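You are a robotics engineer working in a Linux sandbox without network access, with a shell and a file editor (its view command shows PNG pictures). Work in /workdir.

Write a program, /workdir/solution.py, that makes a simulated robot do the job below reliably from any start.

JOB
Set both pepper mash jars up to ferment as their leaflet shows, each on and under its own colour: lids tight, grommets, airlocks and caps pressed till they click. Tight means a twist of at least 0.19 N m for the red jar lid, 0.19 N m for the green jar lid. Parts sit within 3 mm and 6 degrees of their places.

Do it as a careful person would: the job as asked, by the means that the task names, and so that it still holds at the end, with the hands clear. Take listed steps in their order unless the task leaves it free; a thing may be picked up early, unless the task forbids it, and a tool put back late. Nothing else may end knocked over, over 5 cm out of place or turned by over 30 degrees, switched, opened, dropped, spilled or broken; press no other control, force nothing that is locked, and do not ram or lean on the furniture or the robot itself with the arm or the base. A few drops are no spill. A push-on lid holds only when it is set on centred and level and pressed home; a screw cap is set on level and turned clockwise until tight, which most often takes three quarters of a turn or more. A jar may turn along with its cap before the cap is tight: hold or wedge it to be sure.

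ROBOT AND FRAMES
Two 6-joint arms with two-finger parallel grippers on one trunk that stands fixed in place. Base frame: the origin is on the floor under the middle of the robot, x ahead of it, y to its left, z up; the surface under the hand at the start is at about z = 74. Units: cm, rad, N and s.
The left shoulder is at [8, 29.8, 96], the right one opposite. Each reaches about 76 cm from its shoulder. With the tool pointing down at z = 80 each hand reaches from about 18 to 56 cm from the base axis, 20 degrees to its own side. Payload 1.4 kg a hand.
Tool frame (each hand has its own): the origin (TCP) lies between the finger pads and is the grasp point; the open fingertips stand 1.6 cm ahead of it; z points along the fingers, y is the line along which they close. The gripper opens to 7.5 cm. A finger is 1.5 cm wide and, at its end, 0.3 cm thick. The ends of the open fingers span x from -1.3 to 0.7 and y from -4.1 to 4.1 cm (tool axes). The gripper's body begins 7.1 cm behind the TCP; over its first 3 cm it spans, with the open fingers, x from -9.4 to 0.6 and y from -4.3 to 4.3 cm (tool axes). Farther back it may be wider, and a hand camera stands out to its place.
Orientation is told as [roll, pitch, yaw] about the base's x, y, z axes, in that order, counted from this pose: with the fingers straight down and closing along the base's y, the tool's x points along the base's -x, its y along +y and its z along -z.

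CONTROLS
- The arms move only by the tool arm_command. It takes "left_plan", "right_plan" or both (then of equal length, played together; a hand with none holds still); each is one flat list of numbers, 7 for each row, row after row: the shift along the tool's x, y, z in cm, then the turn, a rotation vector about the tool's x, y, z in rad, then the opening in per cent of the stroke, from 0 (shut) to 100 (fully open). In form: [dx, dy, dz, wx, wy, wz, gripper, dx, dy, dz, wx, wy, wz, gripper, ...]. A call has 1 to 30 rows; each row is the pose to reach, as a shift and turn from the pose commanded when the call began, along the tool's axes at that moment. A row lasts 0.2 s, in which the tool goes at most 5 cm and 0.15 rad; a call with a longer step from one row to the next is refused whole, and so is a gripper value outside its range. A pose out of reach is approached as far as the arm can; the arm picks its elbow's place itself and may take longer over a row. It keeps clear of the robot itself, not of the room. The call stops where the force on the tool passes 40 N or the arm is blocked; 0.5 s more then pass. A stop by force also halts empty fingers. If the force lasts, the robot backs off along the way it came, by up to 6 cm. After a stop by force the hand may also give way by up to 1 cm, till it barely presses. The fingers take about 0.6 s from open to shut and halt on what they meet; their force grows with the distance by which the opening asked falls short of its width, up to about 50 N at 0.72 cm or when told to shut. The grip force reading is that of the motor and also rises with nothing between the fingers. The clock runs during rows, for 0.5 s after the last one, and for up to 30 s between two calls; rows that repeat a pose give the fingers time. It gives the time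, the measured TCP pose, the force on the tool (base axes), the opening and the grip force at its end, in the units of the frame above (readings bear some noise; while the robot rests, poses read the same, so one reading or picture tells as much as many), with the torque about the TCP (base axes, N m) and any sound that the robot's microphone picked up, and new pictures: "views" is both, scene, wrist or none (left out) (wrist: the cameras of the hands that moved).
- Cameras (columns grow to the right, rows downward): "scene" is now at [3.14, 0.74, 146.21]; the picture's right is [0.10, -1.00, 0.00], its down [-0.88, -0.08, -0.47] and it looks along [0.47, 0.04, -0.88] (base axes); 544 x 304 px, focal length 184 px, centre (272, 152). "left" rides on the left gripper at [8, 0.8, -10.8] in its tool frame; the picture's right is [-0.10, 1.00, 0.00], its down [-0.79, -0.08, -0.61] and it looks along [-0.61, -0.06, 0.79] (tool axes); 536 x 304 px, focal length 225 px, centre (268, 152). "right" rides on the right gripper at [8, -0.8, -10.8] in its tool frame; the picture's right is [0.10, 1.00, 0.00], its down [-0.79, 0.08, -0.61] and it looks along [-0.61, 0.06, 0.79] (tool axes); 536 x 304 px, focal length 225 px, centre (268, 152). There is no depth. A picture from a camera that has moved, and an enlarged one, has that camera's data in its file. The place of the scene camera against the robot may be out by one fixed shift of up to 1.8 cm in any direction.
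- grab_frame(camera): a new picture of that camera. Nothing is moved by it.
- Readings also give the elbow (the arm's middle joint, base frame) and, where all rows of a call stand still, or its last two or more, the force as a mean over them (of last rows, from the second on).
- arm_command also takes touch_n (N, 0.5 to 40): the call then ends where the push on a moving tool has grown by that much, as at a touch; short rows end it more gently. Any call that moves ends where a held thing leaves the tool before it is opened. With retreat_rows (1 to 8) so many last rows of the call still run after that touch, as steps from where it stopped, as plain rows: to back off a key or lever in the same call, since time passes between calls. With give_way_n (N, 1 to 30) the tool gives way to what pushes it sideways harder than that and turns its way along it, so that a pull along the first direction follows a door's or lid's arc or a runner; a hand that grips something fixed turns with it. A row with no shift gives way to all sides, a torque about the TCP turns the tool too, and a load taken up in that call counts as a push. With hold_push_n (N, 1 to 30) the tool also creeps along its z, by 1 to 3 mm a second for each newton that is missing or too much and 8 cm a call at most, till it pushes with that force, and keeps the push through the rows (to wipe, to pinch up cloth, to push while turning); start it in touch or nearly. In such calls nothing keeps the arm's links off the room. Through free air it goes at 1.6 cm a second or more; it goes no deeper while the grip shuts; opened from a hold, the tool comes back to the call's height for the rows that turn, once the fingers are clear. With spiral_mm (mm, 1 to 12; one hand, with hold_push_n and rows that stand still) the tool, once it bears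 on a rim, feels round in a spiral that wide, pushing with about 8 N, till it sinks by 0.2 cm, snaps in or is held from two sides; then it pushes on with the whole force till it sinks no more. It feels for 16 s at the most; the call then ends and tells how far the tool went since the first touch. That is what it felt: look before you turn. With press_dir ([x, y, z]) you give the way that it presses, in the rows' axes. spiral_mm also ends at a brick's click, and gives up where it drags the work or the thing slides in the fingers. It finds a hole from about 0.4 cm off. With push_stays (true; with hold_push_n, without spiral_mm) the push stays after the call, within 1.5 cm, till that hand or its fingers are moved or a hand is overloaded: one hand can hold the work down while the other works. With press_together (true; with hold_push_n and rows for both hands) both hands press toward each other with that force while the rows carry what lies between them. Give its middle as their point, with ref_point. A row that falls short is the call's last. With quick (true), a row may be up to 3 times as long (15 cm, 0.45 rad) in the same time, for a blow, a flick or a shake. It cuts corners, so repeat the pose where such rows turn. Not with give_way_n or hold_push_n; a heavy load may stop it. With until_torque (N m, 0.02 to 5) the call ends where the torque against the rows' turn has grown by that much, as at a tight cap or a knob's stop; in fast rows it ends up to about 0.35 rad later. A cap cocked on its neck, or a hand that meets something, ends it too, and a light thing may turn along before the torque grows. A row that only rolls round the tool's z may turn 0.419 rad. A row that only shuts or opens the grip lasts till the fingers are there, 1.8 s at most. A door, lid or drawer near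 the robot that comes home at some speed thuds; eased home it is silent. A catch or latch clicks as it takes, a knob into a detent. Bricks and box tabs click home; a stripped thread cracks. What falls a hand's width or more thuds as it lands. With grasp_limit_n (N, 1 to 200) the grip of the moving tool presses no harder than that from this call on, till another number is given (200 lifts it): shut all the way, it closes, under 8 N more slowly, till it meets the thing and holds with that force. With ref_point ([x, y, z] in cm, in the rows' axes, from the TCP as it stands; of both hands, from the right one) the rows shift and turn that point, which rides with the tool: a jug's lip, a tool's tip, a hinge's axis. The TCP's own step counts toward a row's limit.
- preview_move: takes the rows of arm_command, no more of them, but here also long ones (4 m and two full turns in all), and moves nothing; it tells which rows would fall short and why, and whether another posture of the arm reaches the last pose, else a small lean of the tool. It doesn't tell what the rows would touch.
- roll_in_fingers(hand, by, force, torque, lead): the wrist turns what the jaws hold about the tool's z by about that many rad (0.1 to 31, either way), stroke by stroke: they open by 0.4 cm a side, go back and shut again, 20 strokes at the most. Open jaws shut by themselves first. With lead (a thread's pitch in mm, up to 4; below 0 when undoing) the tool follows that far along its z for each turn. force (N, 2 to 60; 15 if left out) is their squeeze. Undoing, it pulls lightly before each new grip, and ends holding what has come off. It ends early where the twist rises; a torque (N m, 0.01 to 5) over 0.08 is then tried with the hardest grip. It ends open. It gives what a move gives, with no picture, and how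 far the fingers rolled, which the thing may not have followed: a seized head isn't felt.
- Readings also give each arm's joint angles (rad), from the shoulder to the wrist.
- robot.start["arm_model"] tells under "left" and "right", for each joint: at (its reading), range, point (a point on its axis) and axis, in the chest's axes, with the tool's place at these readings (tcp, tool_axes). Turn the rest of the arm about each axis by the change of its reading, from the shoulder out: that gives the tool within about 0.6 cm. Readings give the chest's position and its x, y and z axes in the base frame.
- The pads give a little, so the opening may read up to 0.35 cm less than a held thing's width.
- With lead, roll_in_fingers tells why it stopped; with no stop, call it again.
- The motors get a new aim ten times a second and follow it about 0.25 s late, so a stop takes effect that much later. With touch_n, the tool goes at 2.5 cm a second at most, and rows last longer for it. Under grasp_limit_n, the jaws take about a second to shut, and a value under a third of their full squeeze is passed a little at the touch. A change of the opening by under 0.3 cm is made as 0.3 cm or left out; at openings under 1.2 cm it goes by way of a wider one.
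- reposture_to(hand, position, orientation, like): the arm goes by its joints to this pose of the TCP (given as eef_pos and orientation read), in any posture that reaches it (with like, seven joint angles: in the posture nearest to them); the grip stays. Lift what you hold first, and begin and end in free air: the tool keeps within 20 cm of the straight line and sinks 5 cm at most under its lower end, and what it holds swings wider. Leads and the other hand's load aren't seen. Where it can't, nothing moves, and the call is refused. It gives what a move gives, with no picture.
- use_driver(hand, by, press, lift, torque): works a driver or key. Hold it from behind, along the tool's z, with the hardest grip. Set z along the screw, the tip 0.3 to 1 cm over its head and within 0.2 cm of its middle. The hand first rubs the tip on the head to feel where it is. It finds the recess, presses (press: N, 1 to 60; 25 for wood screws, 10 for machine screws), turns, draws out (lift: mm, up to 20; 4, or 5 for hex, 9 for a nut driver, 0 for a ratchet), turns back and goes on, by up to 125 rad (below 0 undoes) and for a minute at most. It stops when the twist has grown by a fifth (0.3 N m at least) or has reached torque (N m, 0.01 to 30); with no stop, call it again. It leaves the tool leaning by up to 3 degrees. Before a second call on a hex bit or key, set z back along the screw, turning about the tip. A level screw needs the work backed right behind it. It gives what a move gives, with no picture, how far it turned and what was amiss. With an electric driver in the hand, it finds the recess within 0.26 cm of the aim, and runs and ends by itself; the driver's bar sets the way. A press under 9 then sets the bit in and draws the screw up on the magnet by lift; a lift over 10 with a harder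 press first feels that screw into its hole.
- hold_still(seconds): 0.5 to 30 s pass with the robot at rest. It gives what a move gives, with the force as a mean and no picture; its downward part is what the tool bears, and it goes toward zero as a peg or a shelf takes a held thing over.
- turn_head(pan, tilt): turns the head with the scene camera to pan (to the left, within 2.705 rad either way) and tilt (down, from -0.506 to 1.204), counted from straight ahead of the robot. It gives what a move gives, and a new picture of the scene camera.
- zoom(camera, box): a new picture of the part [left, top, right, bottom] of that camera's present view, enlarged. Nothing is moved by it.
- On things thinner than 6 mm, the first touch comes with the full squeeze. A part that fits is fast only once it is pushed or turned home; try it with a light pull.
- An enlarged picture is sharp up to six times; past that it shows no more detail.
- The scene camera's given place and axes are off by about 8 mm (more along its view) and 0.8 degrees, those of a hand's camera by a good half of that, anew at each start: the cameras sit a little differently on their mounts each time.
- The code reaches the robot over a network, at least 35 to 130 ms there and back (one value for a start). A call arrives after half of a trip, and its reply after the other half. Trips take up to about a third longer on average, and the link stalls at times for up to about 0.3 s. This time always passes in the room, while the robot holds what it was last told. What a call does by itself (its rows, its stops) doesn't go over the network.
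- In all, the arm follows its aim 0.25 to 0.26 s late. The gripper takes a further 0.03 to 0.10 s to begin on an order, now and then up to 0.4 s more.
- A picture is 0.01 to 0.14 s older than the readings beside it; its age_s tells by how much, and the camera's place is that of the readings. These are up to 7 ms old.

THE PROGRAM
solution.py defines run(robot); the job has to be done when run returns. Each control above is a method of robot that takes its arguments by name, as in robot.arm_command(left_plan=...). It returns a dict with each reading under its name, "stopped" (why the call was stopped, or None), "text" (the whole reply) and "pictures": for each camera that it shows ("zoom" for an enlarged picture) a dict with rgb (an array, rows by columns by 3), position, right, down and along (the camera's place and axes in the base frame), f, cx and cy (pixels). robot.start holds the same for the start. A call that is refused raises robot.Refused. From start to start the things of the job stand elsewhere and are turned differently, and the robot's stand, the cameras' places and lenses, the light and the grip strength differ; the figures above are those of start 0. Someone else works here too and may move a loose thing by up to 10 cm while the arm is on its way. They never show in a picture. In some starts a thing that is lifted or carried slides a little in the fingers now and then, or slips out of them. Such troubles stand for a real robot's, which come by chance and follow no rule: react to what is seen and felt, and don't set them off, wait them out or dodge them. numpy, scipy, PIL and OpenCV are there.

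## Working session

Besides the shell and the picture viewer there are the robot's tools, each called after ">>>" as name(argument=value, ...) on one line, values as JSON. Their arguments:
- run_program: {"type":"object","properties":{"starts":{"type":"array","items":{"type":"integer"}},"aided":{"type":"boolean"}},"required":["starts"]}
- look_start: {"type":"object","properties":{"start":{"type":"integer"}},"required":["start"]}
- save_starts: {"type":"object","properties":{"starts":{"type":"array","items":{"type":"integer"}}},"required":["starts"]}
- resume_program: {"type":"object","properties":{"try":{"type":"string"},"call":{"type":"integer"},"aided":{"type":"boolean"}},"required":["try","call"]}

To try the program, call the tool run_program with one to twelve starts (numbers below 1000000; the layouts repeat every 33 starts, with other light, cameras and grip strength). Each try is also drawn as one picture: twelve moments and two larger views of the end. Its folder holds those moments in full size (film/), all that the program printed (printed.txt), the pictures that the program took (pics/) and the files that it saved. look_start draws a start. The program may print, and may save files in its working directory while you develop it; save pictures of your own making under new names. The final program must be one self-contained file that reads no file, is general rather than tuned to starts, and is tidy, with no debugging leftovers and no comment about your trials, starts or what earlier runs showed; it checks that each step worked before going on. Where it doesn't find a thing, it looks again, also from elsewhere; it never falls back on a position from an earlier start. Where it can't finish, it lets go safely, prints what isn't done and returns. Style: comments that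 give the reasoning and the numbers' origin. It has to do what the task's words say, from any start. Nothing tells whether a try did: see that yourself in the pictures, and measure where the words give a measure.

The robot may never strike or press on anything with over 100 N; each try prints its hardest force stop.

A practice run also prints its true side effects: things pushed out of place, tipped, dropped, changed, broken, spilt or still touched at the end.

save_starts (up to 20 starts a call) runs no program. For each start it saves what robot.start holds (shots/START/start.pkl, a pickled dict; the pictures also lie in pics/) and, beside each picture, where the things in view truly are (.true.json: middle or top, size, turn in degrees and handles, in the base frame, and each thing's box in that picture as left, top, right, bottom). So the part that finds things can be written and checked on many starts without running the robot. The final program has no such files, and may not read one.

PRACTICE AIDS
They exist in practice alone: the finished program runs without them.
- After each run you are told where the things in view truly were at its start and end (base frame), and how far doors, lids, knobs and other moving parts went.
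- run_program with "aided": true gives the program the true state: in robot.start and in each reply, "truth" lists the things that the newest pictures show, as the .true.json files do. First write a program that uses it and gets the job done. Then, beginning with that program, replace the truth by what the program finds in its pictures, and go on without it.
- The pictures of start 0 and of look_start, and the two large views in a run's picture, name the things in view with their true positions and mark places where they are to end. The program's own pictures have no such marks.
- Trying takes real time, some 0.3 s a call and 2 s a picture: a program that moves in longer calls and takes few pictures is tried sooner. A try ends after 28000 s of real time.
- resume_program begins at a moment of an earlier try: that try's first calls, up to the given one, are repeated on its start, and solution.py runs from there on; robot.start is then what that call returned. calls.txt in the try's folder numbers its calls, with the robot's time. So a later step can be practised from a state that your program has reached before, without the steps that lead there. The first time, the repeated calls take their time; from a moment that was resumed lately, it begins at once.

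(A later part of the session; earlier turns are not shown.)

```bash
cd /workdir; wc -l src/*.py; cat src/f_survey.py src/h_bench.py
```

```text
    13 src/a_head.py
   142 src/b_kin.py
   117 src/c_shapes.py
   134 src/d_belief.py
   309 src/e_vision.py
   163 src/f_survey.py
   267 src/g_hand.py
   320 src/h_bench.py
   173 src/i_grips.py
   244 src/j_job.py
   361 src/k_fit.py
    74 src/l_run.py
  2317 total


# ---------------------------------------------------------------------------
# Finding the table and the things on it
# ---------------------------------------------------------------------------

# Tints as log(red / green) and log(blue / green) less those of the bare table, which takes out
# the light and the camera's cast, and how far a pixel may differ. Measured in scene pictures.
TINTS = {
    "leaflet": (0.13, -0.13, 0.07), "stand": (0.42, -0.5, 0.15), "rack": (0.38, -0.5, 0.13),
    "weight": (-0.01, -0.11, 0.05), "bell": (0.1, -0.08, 0.05), "stem": (0.12, -0.09, 0.05),
    "red jar": (0.56, -0.13, 0.24), "green jar": (-0.05, -0.42, 0.2),
    "red airlock": (0.9, -0.21, 0.35), "green airlock": (-0.38, -0.52, 0.27),
    "red": (1.25, -0.22, 0.25), "green": (-0.64, -0.72, 0.18),
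}
# Where a thing shows a tint that isn't simply that of its core: the main tint comes first.
# The labels tell the stand's ends apart, and the white stem those of an airlock.
PATCHES = {
    "jar": [(None, block(0, 0, 2.0, 2.0, 1.0, 5.2))],
    "airlock": [(None, block(0, 0, 0.8, 0.8, 2.8, 6.2)), ("stem", block(0, 0, 0.1, 0.1, 0.3, 1.1))],
    "stand": [(None, block(0, POCKET_Y, 10.5, 3.0, 1.0, 1.0)), ("red", block(-POCKET_X, -4.8, 3.2, 0.1, 1.0, 1.0)),
              ("green", block(POCKET_X, -4.8, 3.2, 0.1, 1.0, 1.0))],
}
FOUND = 0.3  # the least score of a search that knew nothing of the thing's place


def stitch(tiles):
    """One picture from enlarged parts of one view."""
    cx, cy = max(tile["cx"] for tile in tiles), max(tile["cy"] for tile in tiles)
    corners = np.rint([(cy - tile["cy"], cx - tile["cx"]) for tile in tiles]).astype(int)
    height, width = tiles[0]["rgb"].shape[:2]
    rgb = np.zeros((*(corners.max(0) + (height, width)), 3), np.uint8)
    for (top, left), tile in zip(corners, tiles):
        rgb[top:top + height, left:left + width] = tile["rgb"]
    return dict(tiles[0], rgb=rgb, cx=cx, cy=cy)


def level_grid(low, high, step):
    return np.stack(np.meshgrid(np.arange(low[0], high[0], step), np.arange(low[1], high[1], step),
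                                [TABLE_Z], indexing="ij"), -1)[:, :, 0]


def tints(view, low, high):
    """Each pixel's tint against the table, which fills most of the rectangle."""
    logs = np.log(view.smooth + 4)
    tint = logs[..., [0, 2]] - logs[..., [1, 1]]
    pixels = view.project(level_grid(low, high, 0.5))
    shown = view.inside(pixels) & (view.sample(pixels, view.covered) == 0)
    return tint - np.median(view.sample(pixels, tint)[shown], 0) if shown.any() else tint


def likeness(view, tint, name):
    """How well each pixel suits one of the TINTS, from 0 to 1."""
    *wanted, tolerance = TINTS[name]
    return np.exp(-0.5 * ((tint - np.float32(wanted)) ** 2).sum(-1) / tolerance ** 2) * (view.covered == 0)


def table_extent(view):
    """The low and the high corner of the table top, which is bluer than the walls and the floor.

    A rim of the table's size finds it to 2 cm, and then each edge is found by itself.
    """
    step, band = 0.25, 12
    grid = level_grid((5, -55), (115, 75), step)
    beyond_plate = np.maximum(grid, (18, -99, 0))  # the robot's own plate is blue too
    tint = view.sample(view.project(beyond_plate), tints(view, (40, -15), (60, 35)))
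    top = np.clip(tint[..., 1] - tint[..., 0], -0.2, 0)
    size = np.rint(np.divide(TABLE_SIZE, step)).astype(int)
    rim = np.pad(np.pad(np.zeros(size - 2 * band, np.float32), band, constant_values=1), band, constant_values=-1)
    score = cv2.matchTemplate(top, rim - rim.mean(), cv2.TM_CCORR)
    low = np.array(np.unravel_index(np.argmax(score), score.shape)) + band
    corners = np.array([low, low + size])
    for axis in (0, 1):
        strip = np.moveaxis(top, axis, 0)[:, low[1 - axis]:low[1 - axis] + size[1 - axis]]
        rise = np.gradient(cv2.GaussianBlur(strip, (0, 0), 1.5).mean(1))
        for corner, sign in zip(corners, (1, -1)):
            corner[axis] += np.argmax(sign * rise[corner[axis] - band:corner[axis] + band]) - band
    return grid[tuple(corners.T)][:, :2]


def silhouette(view, thing, grow=0):
    mask = np.zeros((view.height, view.width), np.uint8)
    if view.depth(thing.middle) > thing.shape.size:
        pixels = np.clip(view.project(carry(thing.pose, thing.shape.skin())), -20000, 20000)
        cv2.fillConvexPoly(mask, cv2.convexHull(pixels.astype(np.int32)), 1)
    return cv2.dilate(mask, np.ones((2 * grow + 1, 2 * grow + 1))) > 0


def resting_poses(kind):
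    """The ways in which a thing stands or lies at the start, its middle over the origin."""
    shape = SHAPES[kind]
    yaws = {"stand": np.arange(0, 360, 3), "rack": np.arange(0, 90, 10), "jar": np.arange(0, 90, 7.5),
            "airlock": np.arange(0, 360, 10)}.get(kind, [0])
    tilt = np.pi / 2 * (kind == "airlock")
    poses = frame(turn(2, np.radians(yaws)) @ turn(1, tilt))
    poses[:, :3, 3] = -poses[:, :3, :3] @ shape.middle
    poses[:, 2, 3] = TABLE_Z - (shape.skin() @ poses[0, 2, :3]).min()
    return poses


def find_leaflet(view, tint, extent):
    """It has the tint of the walls, so it is told by the two corners of its foot."""
    grid = level_grid(extent[0] + 2, extent[1] - 2, 0.25)
    white = (view.sample(view.project(grid), likeness(view, tint, "leaflet")) > 0.3).astype(np.uint8)
    _, labels, sizes, _ = cv2.connectedComponentsWithStats(cv2.morphologyEx(white, cv2.MORPH_OPEN, np.ones((4, 4))))
    if len(sizes) < 2:
        return None
    sheet = labels == 1 + np.argmax(sizes[1:, cv2.CC_STAT_AREA])
    a, b = (grid[sheet][np.argmin(grid[sheet] @ (1, s * 0.5, 0))] for s in (1, -1))
    columns = np.flatnonzero((grid[0, :, 1] > a[1] + 1) & (grid[0, :, 1] < b[1] - 1) & sheet.any(0))
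    if len(columns) < 100:
        return None
    # Things that stand before the foot hide pieces of it.
    foot = grid[np.argmax(sheet[:, columns], 0), columns, :2].astype(np.float32)
    dx, dy, x, y = cv2.fitLine(foot, cv2.DIST_WELSCH, 0.3, 0.01, 0.01).ravel()
    middle = (a[1] + b[1]) / 2
    return frame(turn(2, -np.arctan(dx / dy)) @ turn(1, LEAFLET_LEAN), (x + (middle - y) * dx / dy, middle, TABLE_Z))


def seeds(patches, grid, thing):
    """Places for the thing's middle, from a map of how well the table's colours suit it."""
    radius, long = 0.45 * thing.shape.size / 0.25, int(5 * thing.shape.size / 0.25) | 1
    blurred = cv2.GaussianBlur(patches, (0, 0), radius)
    # Strips of wall along the table's edges run on, while the patch of a thing ends.
    peaks = blurred - np.maximum(*(cv2.morphologyEx(blurred, cv2.MORPH_OPEN, np.ones(size)) for size in ((1, long), (long, 1))))
    for _ in range(2 if thing.kind == "stand" else 12):
        row, column = np.unravel_index(np.argmax(peaks), peaks.shape)
        if peaks[row, column] > 0.05:
            cv2.circle(peaks, (int(column), int(row)), int(2.5 * radius), 0, -1)
            yield grid[row, column, :2]


def locate(view, tint, extent, thing, known, poses):
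    """Looks all over the table for the thing. Gives the score and the pose of the best find."""
    core = thing.pivot + 0.5 * (np.array([thing.shape.low, thing.shape.high]) - thing.pivot)
    own = thing.name if thing.name in TINTS else thing.colour
    patches = [(likeness(view, tint, name or own), lattice(*box), 0.5 if name else 0.0)
               for name, box in PATCHES.get(thing.kind, [(None, core)])]
    free, others = patches[0][0].copy(), [other for other in known if not other.rides_on(thing)]
    for other in others:
        free[silhouette(view, other, 2)] *= 0.5 if other.kind == "jar" and thing.kind != "airlock" else 0.0
    height = carry(poses[0], thing.pivot)[2]
    grid = level_grid(extent[0] - 1, extent[1] + 1, 0.25)
    grid[..., 2] = height
    pixels = view.project(grid)
    best, start = (0.0, None), thing.local
    for seed in seeds(view.sample(pixels, free) * view.inside(pixels) * (view.depth(grid) > 3), grid, thing):
        for reach in (min(0.9 * thing.shape.size, 7.0), 1.5):  # once more, as the perspective has changed
            thing.pose = shift(*seed) @ poses[0]
            score, pose, slide = search(view, thing, known, reach, shift(*seed) @ poses, patches)
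            seed = view.on_plane(view.project(carry(pose, thing.pivot)) + slide, height)[:2]
            thing.pose = shift(*seed - carry(pose, thing.pivot)[:2]) @ pose
            if score < 0.5 * max(best[0], FOUND):
                break
        # The few edges of a thing that is mostly hidden are easily met by chance.
        shown, whole = (len(visible_edges(view, thing, hiding, 0.2)[0]) for hiding in (known, []))
        score *= min(shown / (0.8 * whole + 1), 1.0)
        points = carry(thing.pose, lattice(*core))
        on_table = (extent[0] < seed).all() and (seed < extent[1] + 0.5).all()
        if score > best[0] and on_table and all(other.shape.distance(carry(inverse(other.pose), points)).min() > 0 for other in others):
            best = (score, thing.pose)
    thing.local = start
    return best


# ---------------------------------------------------------------------------
# The bench: what stands where, how to look at it, and how to get about without touching it
# ---------------------------------------------------------------------------

# Balls that stand for an arm, by pictures of it: link (see links()), centre and radius.
BALLS = ([(0, (0, 0, z), 4.8) for z in (11, 17, 22)] + [(1, (0, 0, 0), 5.8)]
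         + [(1, (-1, 0, z), 4.8) for z in (6, 11, 16, 21)] + [(2, (0, 0, 0), 4.6)]
         + [(2, (x, 0, WRIST_LINK), 3.8) for x in (0, -4, -7.5)]
         + [(4, (-HAND_CRANK, 0, z), 3.3) for z in (-11, -14)]
         + [(4, (x, y, -8.2), 1.9) for x in (-7.9, -4.4, -0.9) for y in (-3, 0, 3)]
         + [(4, (x, 0, -12.3), 1.2) for x in (1, 3.5, 6)] + [(4, (8.7, 0, -11.7), 2.4)])
RADII = np.array([radius for _, _, radius in BALLS])
FAR = 4.0  # distances are of no interest beyond this
# What the robot keeps its hands away from, as preview_move tells, seen from an arm's yaw axis:
# the plate that the arms stand on, and the arm's own foot.
BODY = Shape(drums=[(8.0, 60, 106)], boxes=[np.array([(-40, -72, 60), (12, 12, 86)])])

PARTS = ([("stand", None), ("rack", None), ("rack", None)]
         + [(kind, colour) for kind in ("lid", "cap", "jar", "grommet", "airlock") for colour in ("red", "green")]
         + [("weight", None), ("weight", None), ("bell", None), ("bell", None)])  # the surest finds first


def balls(q, side):
    frames = links(q, side)
    return np.stack([(frames[link] @ np.r_[centre, 1.0])[..., :3] for link, centre, _ in BALLS], -2)


def parked(hand):
    """High and to the side, where an arm hides nothing from the scene camera and its own camera sees the stand."""
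    return tool_pose((24, 32 * hand.side - 1, 111), -0.2 * hand.side, np.radians(36))


class Bench:
    def __init__(self, robot):
        self.robot, self.belief = robot, Belief()
        self.hands = [Hand(robot, self.belief, name) for name in SIDE]
        # The scene camera's error along the table is booked on the table and all that is on it.
        self.table = Node(self.belief, None, np.eye(4), spread(0.9, 0, 0, 0.7))
        self.parts = [Thing(self.table, kind, colour, np.eye(4), np.zeros(6)) for kind, colour in PARTS]
        self.stand, self.known = self.parts[0], []
        self.random = np.random.default_rng(0)
        for hand in self.hands:
            fit([self.view(hand, hand.picture)], hand.fingers, [])
            hand.glide(parked(hand), speed=15)
        picture = robot.turn_head(pan=0.13, tilt=0.98)["pictures"]["scene"]
        self.camera = Node(self.belief, self.table, camera_pose(picture), spread(0.01, 0.8, 0.7, 0.01))
        self.overview = View(picture, self.camera)
        self.extent = table_extent(self.overview)
        self.explore()

    def furnish(self):
        """A wall runs along the table's left and far edges, and a fridge stands at its right."""
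        (near, right), (far, left) = self.extent
        SHAPES["top"] = Shape(boxes=[np.array([(near, right, 0), (far, left, TABLE_Z)])])
        SHAPES["walls"] = Shape(boxes=np.array([[(-99, left + 0.5, 0), (199, 199, 199)], [(far, -199, 0), (199, 199, 199)],
                                                [(near - 6, -199, 0), (199, right - 2.5, 87)]]))
        SHAPES["plate"] = Shape(boxes=[np.array([(-30, -42, 80), (16, 42, 89)])])  # hides near things from the hands
        self.top, self.walls, self.plate = (Thing(self.table, kind, None, self.table.pose, np.zeros(6))
                                            for kind in ("top", "walls", "plate"))
        self.to_come = [Thing(self.stand, "finished jar", None, self.stand.pose @ shift(x, POCKET_Y), np.zeros(6))
                        for x in (-POCKET_X, POCKET_X)]

    @contextmanager
    def imagine(self, more=(), less=()):
        """For planning with things that are not there yet, or without some that are."""
        known = self.known
        self.known = [thing for thing in known if thing not in less] + list(more)
        try:
            yield
        finally:
            self.known = known

    def loose(self, part):
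        return part.parent is self.table

    def stack(self, thing):
        """The thing, all that it stands on and, but for the stand, all that is fitted to these."""
        under = self.stack(thing.parent) if isinstance(thing.parent, Thing) else []
        return under + [part for part in self.known if part.parent is thing and (thing.kind != "stand")] + [thing]

    def other(self, hand):
        return self.hands[hand is self.hands[0]]

    def make_way(self, worker=None):
        for hand in self.hands:
            if hand is not worker:
                self.travel(hand, parked(hand))
                if hand.opening > 2 and not hand.held:
                    hand.grip(1.5)  # open fingers would hide the stand from its camera

    def enlarged_scene(self):
        """The table in a picture that is pieced together from fourfold enlargements."""
        low, high = self.extent
        pixels = self.overview.project(lattice(np.r_[low, TABLE_Z], np.r_[high, TABLE_Z + 9]))
        size = np.array([self.overview.width, self.overview.height])
        tile = size // 4
        counts = np.minimum(np.ceil(np.ptp(pixels, axis=0) / tile).astype(int), 4)
        corner = np.clip((pixels.min(0) + pixels.max(0) - counts * tile) // 2, 0, size - counts * tile).astype(int)
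        return View(stitch([self.robot.zoom(camera="scene", box=np.r_[at, at + tile].tolist())["pictures"]["zoom"]
                            for at in corner + tile * np.array(list(np.ndindex(*counts)))]), self.camera)

    def explore(self):
        """Finds everything for the first time."""
        view = self.enlarged_scene()
        pose = find_leaflet(view, tints(view, *self.extent), self.extent)
        leaflet = [] if pose is None else [Thing(self.table, "leaflet", None, pose, spread(0.7, 0.1, 1.0, 1.0))]
        self.known += leaflet
        self.find(view, self.missing())
        fit([view], leaflet, self.known)
        self.extent = table_extent(view)
        self.furnish()
        self.look_round()

    def survey(self):
        """Checks that all things are still in their places and looks for the missing ones, also from elsewhere."""
        self.make_way()
        view = self.enlarged_scene()
        for kinds in (("stand", "jar"), SHAPES):  # a tall thing that was moved may now hide a small one
            suspects = [part for part in self.parts if part.kind in kinds and self.loose(part)]
            for part in suspects:
                self.belief.loosen(part, spread(0.3, 0, 0, 3))
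            for part, shares in fit([view], self.landmarks(), self.known).items():
                if part in suspects and shares.max() < 0.45:
                    self.known.remove(part)
            self.find(view, {part: FOUND for part in suspects if part not in self.known})
        if self.missing():
            self.look_round()

    def missing(self):
        """The parts that aren't known, each with the score that a find has to beat."""
        return {part: FOUND for part in self.parts if part not in self.known}

    def find(self, view, wanted):
        tint, found = tints(view, *self.extent), []
        for part in wanted:
            others, poses = [thing for thing in self.known if thing is not part], resting_poses(part.kind)
            if any(thing.rides_on(part) for thing in others):  # jars may hide the labels that tell the stand's ends apart
                poses = poses[poses[:, :2, 0] @ part.pose[:2, 0] > 0]
            score, pose = locate(view, tint, self.extent, part, others, poses)
            if score > wanted[part]:
                part.put(self.table, pose, spread(0.5, 0.02, 0.2, 5))
                self.known, wanted[part] = others + [part], score
                found.append(part)
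        fit([view], found, self.known)

    def view(self, hand, picture):
        """A view through a hand's camera, with that gripper and the other arm masked."""
        other, bare = self.other(hand), View(picture, hand.camera)
        covers = sum(hand.finger_hulls(), [carry(hand.pose, lattice((-10, -6.5, -7.5), (1.6, 6.5, -6.2)))])
        near_finger = other.finger_hulls()[int(carry(inverse(other.pose), bare.eye)[1] > 0)]
        arm = balls(other.angles, other.side)[:, None] + RADII[:, None, None] * unit(lattice(-np.ones(3), np.ones(3)))
        return View(picture, hand.camera, covers + [hull for hull in near_finger + list(arm) if bare.depth(hull).min() > 3])

    def snapshot(self, hand):
        return self.view(hand, self.robot.grab_frame(camera=hand.name)["pictures"][hand.name])

    def landmarks(self):
        """The printed lines of the leaflet would be mistaken for its edges."""
        return [thing for thing in self.known if thing.kind != "leaflet"]

    def look_round(self):
        """Takes the whole table in with each hand's camera, which also sees what hides from the head.

        Pictures in three postures tell the errors of the joints from those of the table's place.
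        """
        wanted = self.missing()
        for hand in self.hands:
            self.make_way(hand)
            hand.opening = FULL_GAP
            for pose in (tool_pose((30, 5 + 17 * hand.side, 96), -0.3 * hand.side, 0.15),
                         tool_pose((40, 3 + 12 * hand.side, 97), -0.4 * hand.side, 0.45), parked(hand)):
                with suppress(Trouble):  # where there is no room, the other postures have to do
                    self.travel(hand, pose)
                view = self.snapshot(hand)
                fit([view], self.landmarks() + hand.fingers, self.known + [self.plate])
                self.find(view, wanted)

    def close_up(self, hand, focus):
        """An enlarged picture round the things."""
        sketch = View(hand.picture, hand.camera)
        pixels = sketch.project(np.concatenate([carry(thing.pose, thing.shape.skin()) for thing in focus]))
        size = np.array([sketch.width, sketch.height])
        border = sketch.scale(focus[0]) * (0.8 + 2 * focus[0].doubt(hand))
        box = np.rint(size * np.clip(((np.ptp(pixels, axis=0) + 2 * border) / size).max(), 1 / 6, 0.7))
        corner = np.clip((pixels.min(0) + pixels.max(0) - box) // 2, 0, size - box)
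        reply = self.robot.zoom(camera=hand.name, box=np.r_[corner, corner + box].astype(int).tolist())
        return self.view(hand, reply["pictures"]["zoom"])

    def look(self, hand, part, *host, wide=False):
        """One camera tells depth only to 3 mm or so, so that of the parked hand looks on from the side.

        Gives for each thing the best share of its edges that a picture has met.
        """
        views, onlooker = [self.close_up(hand, (part, *host))], self.other(hand)
        sketch = View(onlooker.picture, onlooker.camera)
        if sketch.inside(sketch.project(part.middle)):
            # What counts in its picture is how the things stand to each other, not where they are.
            self.belief.loosen(onlooker, np.r_[np.zeros(6), SLACK / 2])
            views.append(self.close_up(onlooker, (part, *host)))
        around = [self.snapshot(hand)] if wide else []
        fingers = hand.fingers if hand.gap > 7.4 else []
        focus = set(sum((self.stack(thing) for thing in (part, *host)), fingers))
        sunk = [thing for thing in self.known if thing.kind == "weight" and thing is not part and not self.loose(thing)]

        def read():
            met = fit(views + around, self.landmarks() + fingers, self.known + [self.plate], focus)
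            return sum(shares.sum() for thing, shares in met.items() if thing in focus and thing not in sunk), met, self.belief.state()

        # Now and then something has shifted by more than the filter allows for. So the pictures
        # are read once more with wide doubts, and this counts if it meets clearly more edges.
        prior, narrow = self.belief.state(), read()
        self.belief.restore(prior)
        self.belief.loosen(hand, np.r_[np.zeros(6), 2 * SLACK])
        for thing in self.known:
            if thing is hand.held or thing in sunk:
                self.belief.loosen(thing, 1.5 * SLIDE if thing is hand.held else spread(0.25, 0.05, 0, 0))
            elif thing in focus and self.loose(thing):
                self.belief.loosen(thing, spread(0.3, 0, 0, 2))
        score, met, state = read()
        if score < narrow[0] + 0.1:
            score, met, state = narrow
        self.belief.restore(state)
        if hand.held in met and met[hand.held].max() < 0.5 and follow_slide(views, hand.held):
            met = read()[1]
        return {thing: shares.max() for thing, shares in met.items()}

    def shows_mash(self, hand, jar):
        """Other edges may pass for the faint ones of glass, so a jar's place must also have the tint of its mash."""
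        view = self.snapshot(hand)
        points = carry(jar.pose, lattice(*block(0, 0, 1.8, 1.8, 1.5, 5.0)))
        pixels = view.project(points)[None]
        shown = view.inside(pixels) & (view.sample(pixels, view.covered) == 0)
        shown &= ~np.any([hidden(points, view.eye, other) for other in self.known + [self.plate] if other is not jar], 0)
        unlike = view.sample(pixels, likeness(view, tints(view, *self.extent), jar.name)) < 0.15
        return np.count_nonzero(shown & unlike) < 6

    def clearance(self, hand, q, gap, spare=()):
        """For each set of joint angles the least distance between the arm and anything else.

        The fingers and what they hold may touch the things to spare.
        """
        tips = finger_points(gap).reshape(-1, 3)
        if hand.held:
            tips = np.r_[tips, carry(hand.held.local, hand.held.shape.skin())]
        arm = balls(q, hand.side)
        points = np.concatenate([arm, carry(forward(q, hand.side), tips)], 1)
        radii = np.r_[RADII, np.zeros(len(tips))]
        other = self.other(hand)
        theirs = np.r_[balls(other.angles, other.side), [other.pose[:3, 3] - 2 * other.pose[:3, 2]]]
        apart = cdist(arm.reshape(-1, 3), theirs) - np.r_[RADII, 6.0]
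        least = np.minimum((apart.min(1).reshape(len(q), -1) - RADII).min(1) - 1.5, FAR)
        as_read = (balls(q - hand.error[:6], hand.side) * [1, hand.side, 1] - YAW_AXIS * [1, 1, 0])[:, 8:]
        least = np.minimum(least, (BODY.distance(as_read) - RADII[8:]).min(1))
        for thing in self.known + [self.top, self.walls]:
            if thing is not hand.held:
                count = len(RADII) if thing in spare else len(radii)
                rows, columns = np.nonzero(cdist(points[:, :count].reshape(-1, 3), [thing.middle]).reshape(len(q), -1)
                                           < radii[:count] + thing.shape.size + FAR)
                distance = thing.shape.distance(carry(inverse(thing.pose), points[rows, columns])) - radii[columns]
                np.minimum.at(least, rows, distance)
        return least

    def detours(self, hand, start, goal):
        """Ways to the goal as lists of poses: straight, up and over, and then by chance."""
        yield [goal]
        shoulder = YAW_AXIS * [1, hand.side, 1]

        def moved(pose, height, back, aside=0.0):
            away = turn(2, hand.bearing(pose[:3, 3])) @ (-back, aside, max(height - pose[2, 3], 0))
            return frame(p=away) @ pose

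        for height in range(80, 110, 4):
            for leave, arrive in ((0, 0), (0, 7), (7, 0), (7, 7), (15, 15)):
                yield [moved(start, height, leave), moved(goal, height, arrive), goal]
        lean = np.arccos(np.clip(-start[2, 2], -1, 1))
        for attempt in range(400):
            bearing, radius = self.random.uniform(-1.2, 0.4) * hand.side, self.random.uniform(22, 50)
            point = shoulder + (radius * np.cos(bearing), radius * np.sin(bearing), self.random.uniform(-10, 14))
            via = tool_pose(point, bearing + self.random.uniform(-0.4, 0.4), lean if hand.load else self.random.uniform(0.2, 1.0))
            height, back = self.random.uniform(76, 98), self.random.uniform(0, 8)
            aside = self.random.uniform(-14, 14) * (attempt % 2)  # round a jar, where over it is out of reach
            yield [moved(start, height, back, aside), via, moved(goal, height, back, aside), goal]

    def travel(self, hand, goal, spare=()):
        """Goes to the goal with room to spare, and the slower the less room there is."""
        start = hand.pose
        if np.linalg.norm(offset_from(goal, start, np.zeros(3)) * [1, 1, 1, 22, 22, 22]) < 1.2:
            return
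        gap = max(hand.gap, hand.opening)
        ends, limits = hand.reach(np.array([start, goal]))
        room_at_ends = self.clearance(hand, ends, gap, spare)
        if limits[1] < 0 or room_at_ends[1] < -0.2:
            raise Trouble(f"no room for the {hand.name} hand")
        for wish in (2.5, 1.2):
            for corners in self.detours(hand, start, goal):
                legs = [np.linalg.norm(offset_from(b, a, np.zeros(3)) * [1, 1, 1, 22, 22, 22]) for a, b in zip([start] + corners, corners)]
                poses = np.concatenate([between(a, b, np.linspace(0, 1, int(leg) + 2)[1:])
                                        for a, b, leg in zip([start] + corners, corners, legs)])
                q, margin = hand.reach(poses)
                if margin.min() < min(0.06, limits.min() - 0.01):
                    continue
                way = np.concatenate([sum(legs[:i]) + np.linspace(0, leg, int(leg) + 2)[1:] for i, leg in enumerate(legs)])
                room = self.clearance(hand, q, gap, spare)
                needed = np.minimum(room_at_ends[0] + 0.12 * way, room_at_ends[1] + 0.12 * (way[-1] - way)) - 0.25
                if (room > np.minimum(needed, wish)).all():
                    to_corner = np.abs(way[:, None] - np.cumsum([0] + legs)).min(1)
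                    speed = np.minimum(np.minimum(5 + 5 * np.maximum(room, 0), 5 + 3 * to_corner), 14 if hand.load else 21)
                    clock = np.cumsum(np.diff(np.r_[0, way]) / speed)
                    ticks = np.linspace(0, clock[-1], int(clock[-1] / 0.2) + 2)[1:]
                    q = np.r_[[hand.angles], q]
                    hand.follow(np.stack([np.interp(ticks, np.r_[0, clock], angle) for angle in q.T], 1))
                    short = np.abs(hand.angles - q[-1]).max()
                    if short > 0.025:
                        hand.stay()
                    if short > 0.07:
                        raise Trouble(f"the {hand.name} hand has fallen short")
                    return
        raise Trouble(f"no free way for the {hand.name} hand")
```

```bash
cd /workdir; cat src/i_grips.py src/j_job.py
```

```text
# ---------------------------------------------------------------------------
# Choosing a hand and a grip that suit both the part's place and its goal
# ---------------------------------------------------------------------------

SPINS = np.radians(np.arange(0, 360, 6))
LEANS = np.arange(0, 81, 5)


class Grip:
    """A way to hold a part across its axis, at several leans of the fingers against that axis.

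    Where the part stands, the fingertips are at the given height over its bottom. Where it
    lies, they pinch that height of its axis and reach past it by depth; they close level but
    for one of the rolls, and square to the axis but for one of the skews.
    A grip may stop short of the axis, and a fussy one is loath to lean far.
    """

    def __init__(self, width, squeeze, height, leans=LEANS, depth=None, rolls=(), skews=(0,), room=1.7, short=0.0, fussy=0.4):
        self.width, self.squeeze, self.height, self.opening = width, squeeze, height, min(width + room, FULL_GAP)
        self.leans, self.lying, self.fussy = np.radians(leans), depth is not None, fussy
        self.rolls, self.skews = np.radians(np.r_[0, rolls, np.negative(rolls)]), np.radians(skews)
        self.holds = tool_pose(np.zeros(3), 0.0, self.leans)  # the tool's poses in the part's frame
        self.holds[:, :3, 3] = (-short, 0, height) - self.holds[:, :3, :3] @ PINCH
        tips = carry(self.holds, finger_points(0).reshape(-1, 3))
        if self.lying:
            side = np.sign(self.leans)
            self.holds[:, 0, 3] += side * (depth - (side[:, None] * tips[..., 0]).max(1))
        else:
            self.holds[:, 2, 3] += height - tips[..., 2].min(1)

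    def tools(self, pose, any_turn=False):
        """The tool's poses on a part at that pose, by lean and by turn about the part's axis.

        A part that is yet to be put there can have any turn, so fewer poses stand for all.
        """
        if abs(pose[2, 2]) > 0.7:
            return spun(pose, SPINS[::3] if any_turn else SPINS) @ self.holds[:, None]
        level = np.arctan2(-pose[2, 1], -pose[2, 0])  # its x then points down, and the fingers close level
        tools = spun(pose, level + np.pi * (self.leans < 0)[:, None] + self.rolls) @ self.holds[:, None]
        if any_turn:
            return tools[:, :1]
        return np.concatenate([nudged(tools, np.r_[np.zeros(5), skew], carry(pose, self.height * UP)) for skew in self.skews], 1)


# The first grip of each list also serves to fit the part; the others only draw it nearer.
# The fingertips stay clear of the table, of the lid under a grommet and of the shoulders of a
# jar. Rubber and thin parts get a light squeeze; the full one flattens a grommet to half its width.
STANDING = {"jar": [Grip(4.84, 50, 7.65, fussy=6)] + [Grip(4.84, 50, 8.2, np.arange(58, 81, 2), short=short) for short in (0.2, 1.0)],
            "weight": [Grip(1.44, 30, 1.45, fussy=4)], "lid": [Grip(5.56, 50, 0.5)], "grommet": [Grip(2.38, 3, 0.72)],
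            "airlock": [Grip(3.38, 45, 4.7)], "bell": [Grip(2.22, 15, 2.05)], "cap": [Grip(3.94, 20, 0.5)]}
# An airlock that lies across the arm's reach or by a wall needs fingers that close aslant. The
# table leaves room for that if they go less deep, and most at the stem.
ACROSS = np.r_[np.arange(45, 156, 5), -np.arange(45, 156, 5)]
LYING = {"airlock": [Grip(3.38, 45, 4.6, ACROSS, depth=1.25, rolls=[10]),
                     Grip(3.38, 45, 4.45, ACROSS, depth=0.55, rolls=[8, 16, 23], room=1.2),
                     Grip(0.94, 30, 0.7, np.r_[-155:-59:5, 120:156:5], depth=0.55, rolls=[12, 24, 34, 42, 50]),
                     Grip(3.38, 45, 4.45, ACROSS, depth=0.55, rolls=[8, 14], skews=[-30, -20, 20, 30], room=2.6)]}


def grips_for(part):
    return (STANDING if part.pose[2, 2] > 0.7 else LYING)[part.kind]


def spun(pose, spins):
    return pose @ frame(turn(2, spins))


def ease(bench, hand, tools, opening, spare, limit=600):
    """How well the arm takes each of the tool poses: 1 is with ease, under 0 not at all."""
    flat = tools.reshape(-1, 4, 4)
    q, margin = hand.reach(flat)
    # Past the limits, the wrist should not be bent far aside and the fingers should close level.
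    score = np.minimum((margin - 0.04) / 0.25, 1) * (1 - 0.15 * (q[:, 4] - np.pi / 2) ** 2 - 0.02 * q[:, 5] ** 2)
    score *= 1 - 0.8 * np.abs(flat[:, 2, 1])
    score[(flat[:, 2] @ np.c_[finger_points(opening).reshape(-1, 3), np.ones(96)].T).min(1) < TABLE_Z + 0.1] = -1
    chosen = np.flatnonzero(score > 0)
    for some in np.array_split(chosen, len(chosen) // limit + 1) if len(chosen) else ():
        room = bench.clearance(hand, q[some], opening, spare)
        score[some] = np.where(room > 0.15, score[some] * (np.minimum(room / 1.5, 1) * 0.9 + 0.1 * room / FAR), room - 0.15)
    return score.reshape(tools.shape[:-2])


def seat_ease(bench, hand, grip, seat):
    """The ease of each lean and spin at the seat and just above it."""
    spare = bench.stack(seat.host)
    score = np.minimum(*(ease(bench, hand, grip.tools(seat.at(height)), grip.opening, spare)
                         for height in (seat.release, seat.mouth + 1.5)))
    if seat.kind == "lid":  # there must be room to turn it clockwise
        score = np.min([np.roll(score, steps, 1) for steps in range(7)], 0)
    return np.where(score > 0, score * lean_ease(grip), score)


def lean_ease(grip):
    """A moderate lean shows the camera most and loads the wrist least. From 77 degrees on, the lid hides the grommet."""
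    best = np.radians(50 if grip.lying else 22)
    return np.where((grip.leans < 0) | (grip.leans > np.radians(76)), -1, np.exp(-grip.fussy * (grip.leans - best) ** 2))[:, None]


def grip_ease(bench, part, grip):
    """The ease of each hand, lean and turn on the part. A pose that can be left neither upwards nor backwards is a last resort."""
    spare, tools, scores = [bench.top] + bench.stack(part), grip.tools(part.pose), []
    for hand in bench.hands:
        score = ease(bench, hand, tools, grip.opening, spare)
        good = score > 0.1
        exits = ease(bench, hand, np.array([shift(z=8) @ tools[good], tools[good] @ shift(z=-8)]), grip.opening, spare)
        score[good] = np.minimum(score[good], 0.1 + np.maximum(exits.max(0), 0))
        scores.append(score)
    return np.array(scores)


def pick_ease(bench, part):
    return max(grip_ease(bench, part, grip).max() for grip in grips_for(part))


def free_spots(bench, part):
    """Poses in which the part could be put down on the table."""
    low, high = bench.extent
    poses = resting_poses(part.kind)[::3 if part.kind == "airlock" else 99]
    radius = np.linalg.norm(carry(poses[0], part.shape.skin())[:, :2], axis=1).max()
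    points = level_grid(low + 6, np.minimum(high - 5, (72, 99)), 4.0).reshape(-1, 3) + UP
    for other in bench.known:
        if other is not part:
            points = points[other.shape.distance(carry(inverse(other.pose), points)) > radius + 1.2]
    return (frame(p=points * [1, 1, 0])[:, None] @ poses).reshape(-1, 4, 4)


def both(a, b):
    """The ease of two poses that are both needed."""
    return np.where(np.minimum(a, b) > 0, 0.8 * np.minimum(a, b) + 0.2 * np.maximum(a, b), 0)


def plan_move(bench, part, seat, shun=0.0):
    """Gives a hand, a grip, the tool's pose in the part's frame, and where to put the part down
    first, if at all. Without a seat, the part is only to be set aside.
    With shun, chance has that much of a say, so that a new try differs."""
    def at_spots(grip):
        tools = np.array([grip.tools(pose, True) for pose in spots])
        with bench.imagine(more=[] if seat else bench.to_come):
            return np.stack([ease(bench, hand, tools, grip.opening, spare).max(2) for hand in bench.hands], 1)

    spare, grips = [bench.top] + bench.stack(part), grips_for(part)
    seats = np.array([seat_ease(bench, hand, grips[0], seat) if seat else lean_ease(grips[0]) for hand in bench.hands])
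    if not seat:
        onward = 0.0
    elif part.kind == "jar":  # square, so it fits its pocket in four ways only
        onward = np.max([np.roll(seats, quarter * len(SPINS) // 4, 2) for quarter in range(4)], 0)
    else:
        onward = seats.max(2, keepdims=True)
    score = both(grip_ease(bench, part, grips[0]), onward)
    best, grip, spot = score.max(), grips[0], None
    if best < 0.4:
        spots = free_spots(bench, part)
        spots = spots[np.linalg.norm(carry(spots, [part.pivot])[:, 0] - part.middle, axis=1) > (0 if seat else 10)]
        again = at_spots(grips[0])
        then = both(again, seats.max(2)).max((1, 2))
        # Where no one stop will do, any stop that gives the next plan much choice is a gain.
        gain = then + 0.02 * (again > 0.3).mean((1, 2))
        for rank, way in enumerate(grips):
            pick = grip_ease(bench, part, way) * (1 - min(shun, 0.9) * bench.random.random())
            if pick.max() > 0 and best < 0.6 * 0.7 ** rank:
                stop = at_spots(way) if rank else again
                worth = both(both(pick.max(2), stop).max((1, 2)), gain) * np.where(then > 0, 0.6, 0.01) * 0.7 ** rank
                if worth.max() > best:
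                    best, at = worth.max(), np.argmax(worth)
                    score, grip, spot = both(pick, stop[at][..., None]), way, spots[at]
    if score.max() <= 0:
        raise Trouble(f"the {part.name} is out of reach")
    score = score * (1 + shun * bench.random.random(score.shape))
    side, lean, spin = np.unravel_index(np.argmax(score), score.shape)
    plan_move.last = (score.max(), np.degrees(grip.leans[lean]), grips.index(grip), seats.max())
    return bench.hands[side], grip, inverse(part.pose) @ grip.tools(part.pose)[lean, spin], spot


# ---------------------------------------------------------------------------
# Picking a part up and putting it down
# ---------------------------------------------------------------------------

JAR_WEIGHT = 2.9  # N, from how far the joints give under it; the other parts are too light to tell


def has_slid(hand):
    """Less than this is made up for by the aim; more calls for a new grip."""
    slide = offset_from(hand.held.local, inverse(hand.taken), carry(hand.taken, PINCH))
    return np.linalg.norm(slide[:3]) > 0.8 or abs(slide[4]) > np.radians(12)


def least_share(bench, thing):
    """The share of met edges under which a thing isn't where it is thought to be.

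    Glass meets fewer of them, and so does what the fingers or other parts cover.
    """
    return 0.42 if bench.loose(thing) and thing.kind not in ("jar", "weight", "stand") else 0.25


def see(bench, hand, part, *host, wide=False):
    """Looks at the part and its host, and once more with a wider search if one doesn't show.

    The glass of a jar may hardly show, so the stand bears witness for a jar that is in it.
    """
    witnesses = [thing.parent if thing.kind == "jar" else thing for thing in host]
    for attempt in range(2):
        met = bench.look(hand, part, *host, wide=wide or attempt > 0)
        missing = [thing for thing in [part] + witnesses if met.get(thing, 1.0) < least_share(bench, thing)]
        if part.kind == "jar" and bench.loose(part) and not bench.shows_mash(hand, part):
            missing = [part]
        if not missing:
            if hand.held and has_slid(hand):
                raise Trouble(f"the {part.name} has slid in the fingers")
            return met
        for thing in missing:
            if thing is part and not bench.loose(part):
                bench.belief.loosen(part, spread(0.4, 0.3, 4, 6))
            else:
                bench.belief.loosen(bench.stack(thing)[0], spread(0.8, 0, 0, 5))
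    if bench.loose(missing[0]):
        bench.known.remove(missing[0])
    raise Trouble(f"the {missing[0].name} is not where it should be")


def lookout(bench, hand, part, tool):
    """A pose back from the grip that shows the whole part, with the fingers higher than any loose jar.

    It is as like the grip as may be, since the errors of the joints change with the posture.
    """
    plain = tool_pose(tool[:3, 3], hand.bearing(part.middle), np.radians([20, 50]))
    turned = np.concatenate([[tool]] + [between(tool, pose, [0.3, 0.6, 1.0]) for pose in plain])
    poses = np.concatenate([shift(z=up) @ turned @ shift(z=-back) for back in (7, 10, 13, 16) for up in (0, 2, 4, 6)])
    q, margin = hand.reach(poses)
    room = bench.clearance(hand, q, hand.opening)
    view = View(hand.picture, hand.camera)
    skin = carry(hand.pose @ inverse(poses) @ part.pose, part.shape.skin())  # as it would stand before the camera
    score = np.minimum(margin / 0.15, 1) + np.minimum(room / 2.5, 1) + np.minimum(poses[:, 2, 3] - 86, 0) / 6
    score += 3 * view.inside(view.project(skin), 15).mean(1) - 9 * ((margin < 0.03) | (room < 0.3))
    score -= np.linalg.norm(poses[:, :3, 3] - tool[:3, 3], axis=1) / 50 + np.linalg.norm(poses[:, :3, :3] - tool[:3, :3], axis=(1, 2))
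    return poses[np.argmax(score)]


def close_on(hand, part, grip):
    hand.grip(0, min(grip.squeeze, 6))  # under 8 N the fingers close slowly and jolt nothing
    if grip.squeeze > 6:
        hand.grip(0, grip.squeeze)
    pinched, closing = carry(part.pose, grip.height * UP), hand.pose[:3, 1]
    pose, skew, extra = part.pose, 0.0, 0.15 * grip.width
    if grip.skews.any():
        # A barrel that is taken askew turns square to the pads as far as the gap tells; they are 2 cm wide.
        skew = wrap(np.arctan2(pose[1, 2], pose[0, 2]) - np.arctan2(closing[1], closing[0]) - np.pi / 2, np.pi)
        widest = grip.width * (1 / np.cos(skew) - 1) + 2.0 * abs(np.tan(skew))
        pose = nudged(pose, np.r_[np.zeros(5), -skew * np.clip(1 - (hand.gap - grip.width) / widest, 0, 1)], pinched)
        extra += widest
    if not 0.6 * grip.width < hand.gap < grip.width + extra:
        hand.grip(grip.opening)
        raise Trouble(f"the fingers missed the {part.name}")
    centred = frame(p=closing * (closing @ (hand.pose[:3, 3] - pinched))) @ pose
    part.put(hand, centred, np.r_[0.15, 0.05, 0.15, np.radians([1.5, 2.5, 1.5]) + 0.2 * abs(skew)])
    hand.held, hand.grasp, hand.taken, hand.dropped = part, grip, inverse(part.local), False


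def pick_up(bench, hand, part, grip, hold):
    bench.make_way(hand)
    hand.opening = grip.opening
    bench.travel(hand, lookout(bench, hand, part, part.pose @ hold))
    bench.belief.loosen(part, spread(0.15, 0, 0, 2))
    see(bench, hand, part, wide=True)
    # Someone may have moved it meanwhile, so it is looked at before the fingers come down beside it.
    tips = carry(part.pose @ hold, finger_points(grip.opening))[..., 2].min()
    for over in (carry(part.pose, part.shape.skin())[:, 2].max() + 0.7 - tips, 0.7):
        tool, spare = shift(z=over) @ part.pose @ hold, [bench.top] + bench.stack(part)
        if over == 0.7 or ease(bench, hand, tool, grip.opening, spare) > 0:
            bench.travel(hand, tool, spare)
            see(bench, hand, part)
    hand.take_aim(part.pose @ hold, PINCH, 0.7, within=0.08)
    hand.sink(PINCH, carry(part.pose @ hold, PINCH)[2], within=0.12, stride=0.45)
    close_on(hand, part, grip)
    hand.load = JAR_WEIGHT * (part.kind == "jar")
    hand.glide(shift(z=2.5) @ hand.pose, speed=5)
    see(bench, hand, part)


def let_go(hand, parent, sigma, by=1.3):
    part = hand.held
    pose = part.pose
    hand.held, hand.load = None, 0.0
    hand.grip(hand.grasp.width + by)
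    part.put(parent, pose, sigma)


def withdraw(hand):
    hand.glide(shift(z=2.0) @ hand.pose @ shift(z=-1.5), speed=6)


def put_down(bench, hand, spots):
    """Puts the held part down at the one of the spots that suits the hand best.

    One that has swung far in the fingers may have to be set on its edge and tip the last bit.
    """
    part, opening = hand.held, hand.grasp.width + 1.3
    poses = spun(spots[:, None], SPINS).reshape(-1, 4, 4)
    skin, fingers = carry(part.local, part.shape.skin()), finger_points(opening).reshape(-1, 3)
    for hold in between(inverse(part.local), hand.taken, [0, 0.4, 0.7, 1]):
        tools = poses @ hold
        bottom, tips = ((tools[:, 2, :3] @ points.T).min(1) for points in (skin, fingers))
        tools[:, 2, 3] = TABLE_Z - np.minimum(bottom, tips - 0.15)
        fall = np.maximum(bottom - tips + 0.15, 0)
        score = ease(bench, hand, tools, opening, [bench.top]) * np.exp(-fall / 0.3) * (fall < 2.5)
        if score.max() > 0:
            break
    else:
        raise Trouble(f"there is no place to put the {part.name} down")
    tool, pose = tools[np.argmax(score)], poses[np.argmax(score)]
    bench.travel(hand, shift(z=2.0) @ tool)
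    bench.look(hand, part, wide=True)
    points = np.r_[carry(part.local, part.shape.skin()), fingers]
    lowest = points[np.argmin(points @ hand.pose[2, :3])]
    hand.glide(shift(z=TABLE_Z + 0.5 - carry(tool, lowest)[2]) @ tool, speed=4)
    hand.load = 0.0
    hand.sink(lowest, TABLE_Z - 0.25, within=0.15, stride=0.4)
    pose[:2, 3] = part.pose[:2, 3]
    let_go(hand, bench.table, np.zeros(6))
    part.put(bench.table, pose, spread(0.3, 0.02, 0.2, 6))
    withdraw(hand)


def movable(bench):
    return [part for part in bench.known if part.kind in STANDING and bench.loose(part)]


def set_aside(bench, part):
    hand, grip, hold, spot = plan_move(bench, part, None)
    pick_up(bench, hand, part, grip, hold)
    put_down(bench, hand, spot[None])


def clear_the_way(bench):
    """Parts that the finished jars would cut off are fetched out while that can still be done."""
    for part in movable(bench):
        with bench.imagine(more=bench.to_come):
            later = pick_ease(bench, part)
        if part.kind != "jar" and later < 0.2 and pick_ease(bench, part) > max(1.5 * later, 0):
            set_aside(bench, part)


def inspect(bench, part):
    """Looks at the part from near by."""
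    hand = min(bench.hands, key=lambda hand: hand.distance(part.middle))
    bench.make_way(hand)
    hand.opening = FULL_GAP
    bench.travel(hand, lookout(bench, hand, part, tool_pose(part.middle, hand.bearing(part.middle), np.radians(55))))
    bench.belief.loosen(part, spread(0.5, 0, 0, 3))
    see(bench, hand, part, wide=True)


def make_room(bench, part):
    """Sets aside a neighbour that keeps the fingers from the part."""
    for other in sorted(movable(bench), key=lambda other: np.linalg.norm(other.middle - part.middle))[:5]:
        with bench.imagine(less=[other]):
            helps = other is not part and pick_ease(bench, part) > 0
        if helps and pick_ease(bench, other) > 0:
            return set_aside(bench, other)


def draw_nearer(bench, part):
    """Slides a squat part that is too far for a grip over the table, under the shut fingertips.

    Rolled on its side, the hand can lie flatter before its camera meets the table, and reaches
    6 cm farther. The fingers hold best if they slant down past the far rim of a knob.
    """
    hand, spots = min(bench.hands, key=lambda hand: hand.distance(part.middle)), free_spots(bench, part)[:, :3, 3]
    ways = spots[hand.distance(spots) < hand.distance(part.middle) - 6] - part.pose[:3, 3]
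    if part.kind not in ("weight", "lid", "cap") or hand.distance(part.middle) < 66 or not len(ways):
        return
    way, bearing = frame(p=min(ways, key=np.linalg.norm) * [1, 1, 0]), hand.bearing(part.middle)
    yaws, leans, rolls = np.radians(np.meshgrid(range(-30, 31, 5), range(50, 86, 2), [-90, -80, -70, 70, 80, 90])).reshape(3, -1)
    tools, corners = spun(tool_pose(np.zeros(3), bearing + yaws, leans), rolls), finger_points(0)[:, 0].reshape(-1, 3)
    tips = corners[np.argmin(tools[:, 2, :3] @ corners.T, 1)]
    for past in (1.1, 0.7, 0.35, 0.0):
        spot = part.pose[:3, 3] + (past * np.cos(bearing), past * np.sin(bearing), part.shape.high[2])
        tools[:, :3, 3] = spot - (tools[:, :3, :3] @ tips[..., None])[..., 0]
        score = np.minimum(*(ease(bench, hand, poses, 0, [part]) for poses in (tools, way @ tools)))
        if score.max() > 0.04:
            break
    if score.max() <= 0:
        return
    hold, tip = frame(p=-part.middle) @ tools[np.argmax(score)], tips[np.argmax(score)]
    bench.make_way(hand)
    hand.grip(0, 3)
    for over in (2.5, 0.8):
        bench.travel(hand, frame(p=part.middle + over * UP) @ hold, [part])
        see(bench, hand, part)
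    tool = frame(p=part.middle) @ hold
    hand.take_aim(tool, tip, 0.7, within=0.15)
    hand.sink(tip, carry(tool, tip)[2], within=0.2)
    path = between(tool, way @ tool, np.r_[0, 0, np.linspace(0, 1, 24), 1, 1])
    hand.follow(hand.reach(path)[0], push=np.r_[2.5, np.full(25, 5.0), 2.5, 0], at=tip)
    hand.glide(shift(z=2.5) @ hand.pose, speed=5)
    bench.known.remove(part)  # it may have stayed behind
    bench.survey()


def fetch(bench, seat):
    """Gives a hand that holds the part for the seat in such a way that it reaches the seat."""
    for _ in range(4):
        parts = [part for part in bench.known if part.kind == seat.kind and part.colour in (seat.colour, None)
                 and (bench.loose(part) or part is seat.part)]
        if not parts:
            raise Trouble(f"no {seat.kind} is to be seen")
        part = min(parts, key=lambda part: np.linalg.norm(part.middle - seat.at(0)[:3, 3]) + 99 * (pick_ease(bench, part) <= 0))
        for remedy in (inspect, make_room, draw_nearer):  # from afar, its place is known to a centimetre only
            if pick_ease(bench, part) <= 0:
                remedy(bench, part)
        hand, grip, hold, spot = plan_move(bench, part, seat, shun=0.4 * seat.failures)
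        pick_up(bench, hand, part, grip, hold)
        if spot is None:
            return hand
        put_down(bench, hand, spot[None])
    raise Trouble(f"no grip on the {part.name} reaches its place")
```

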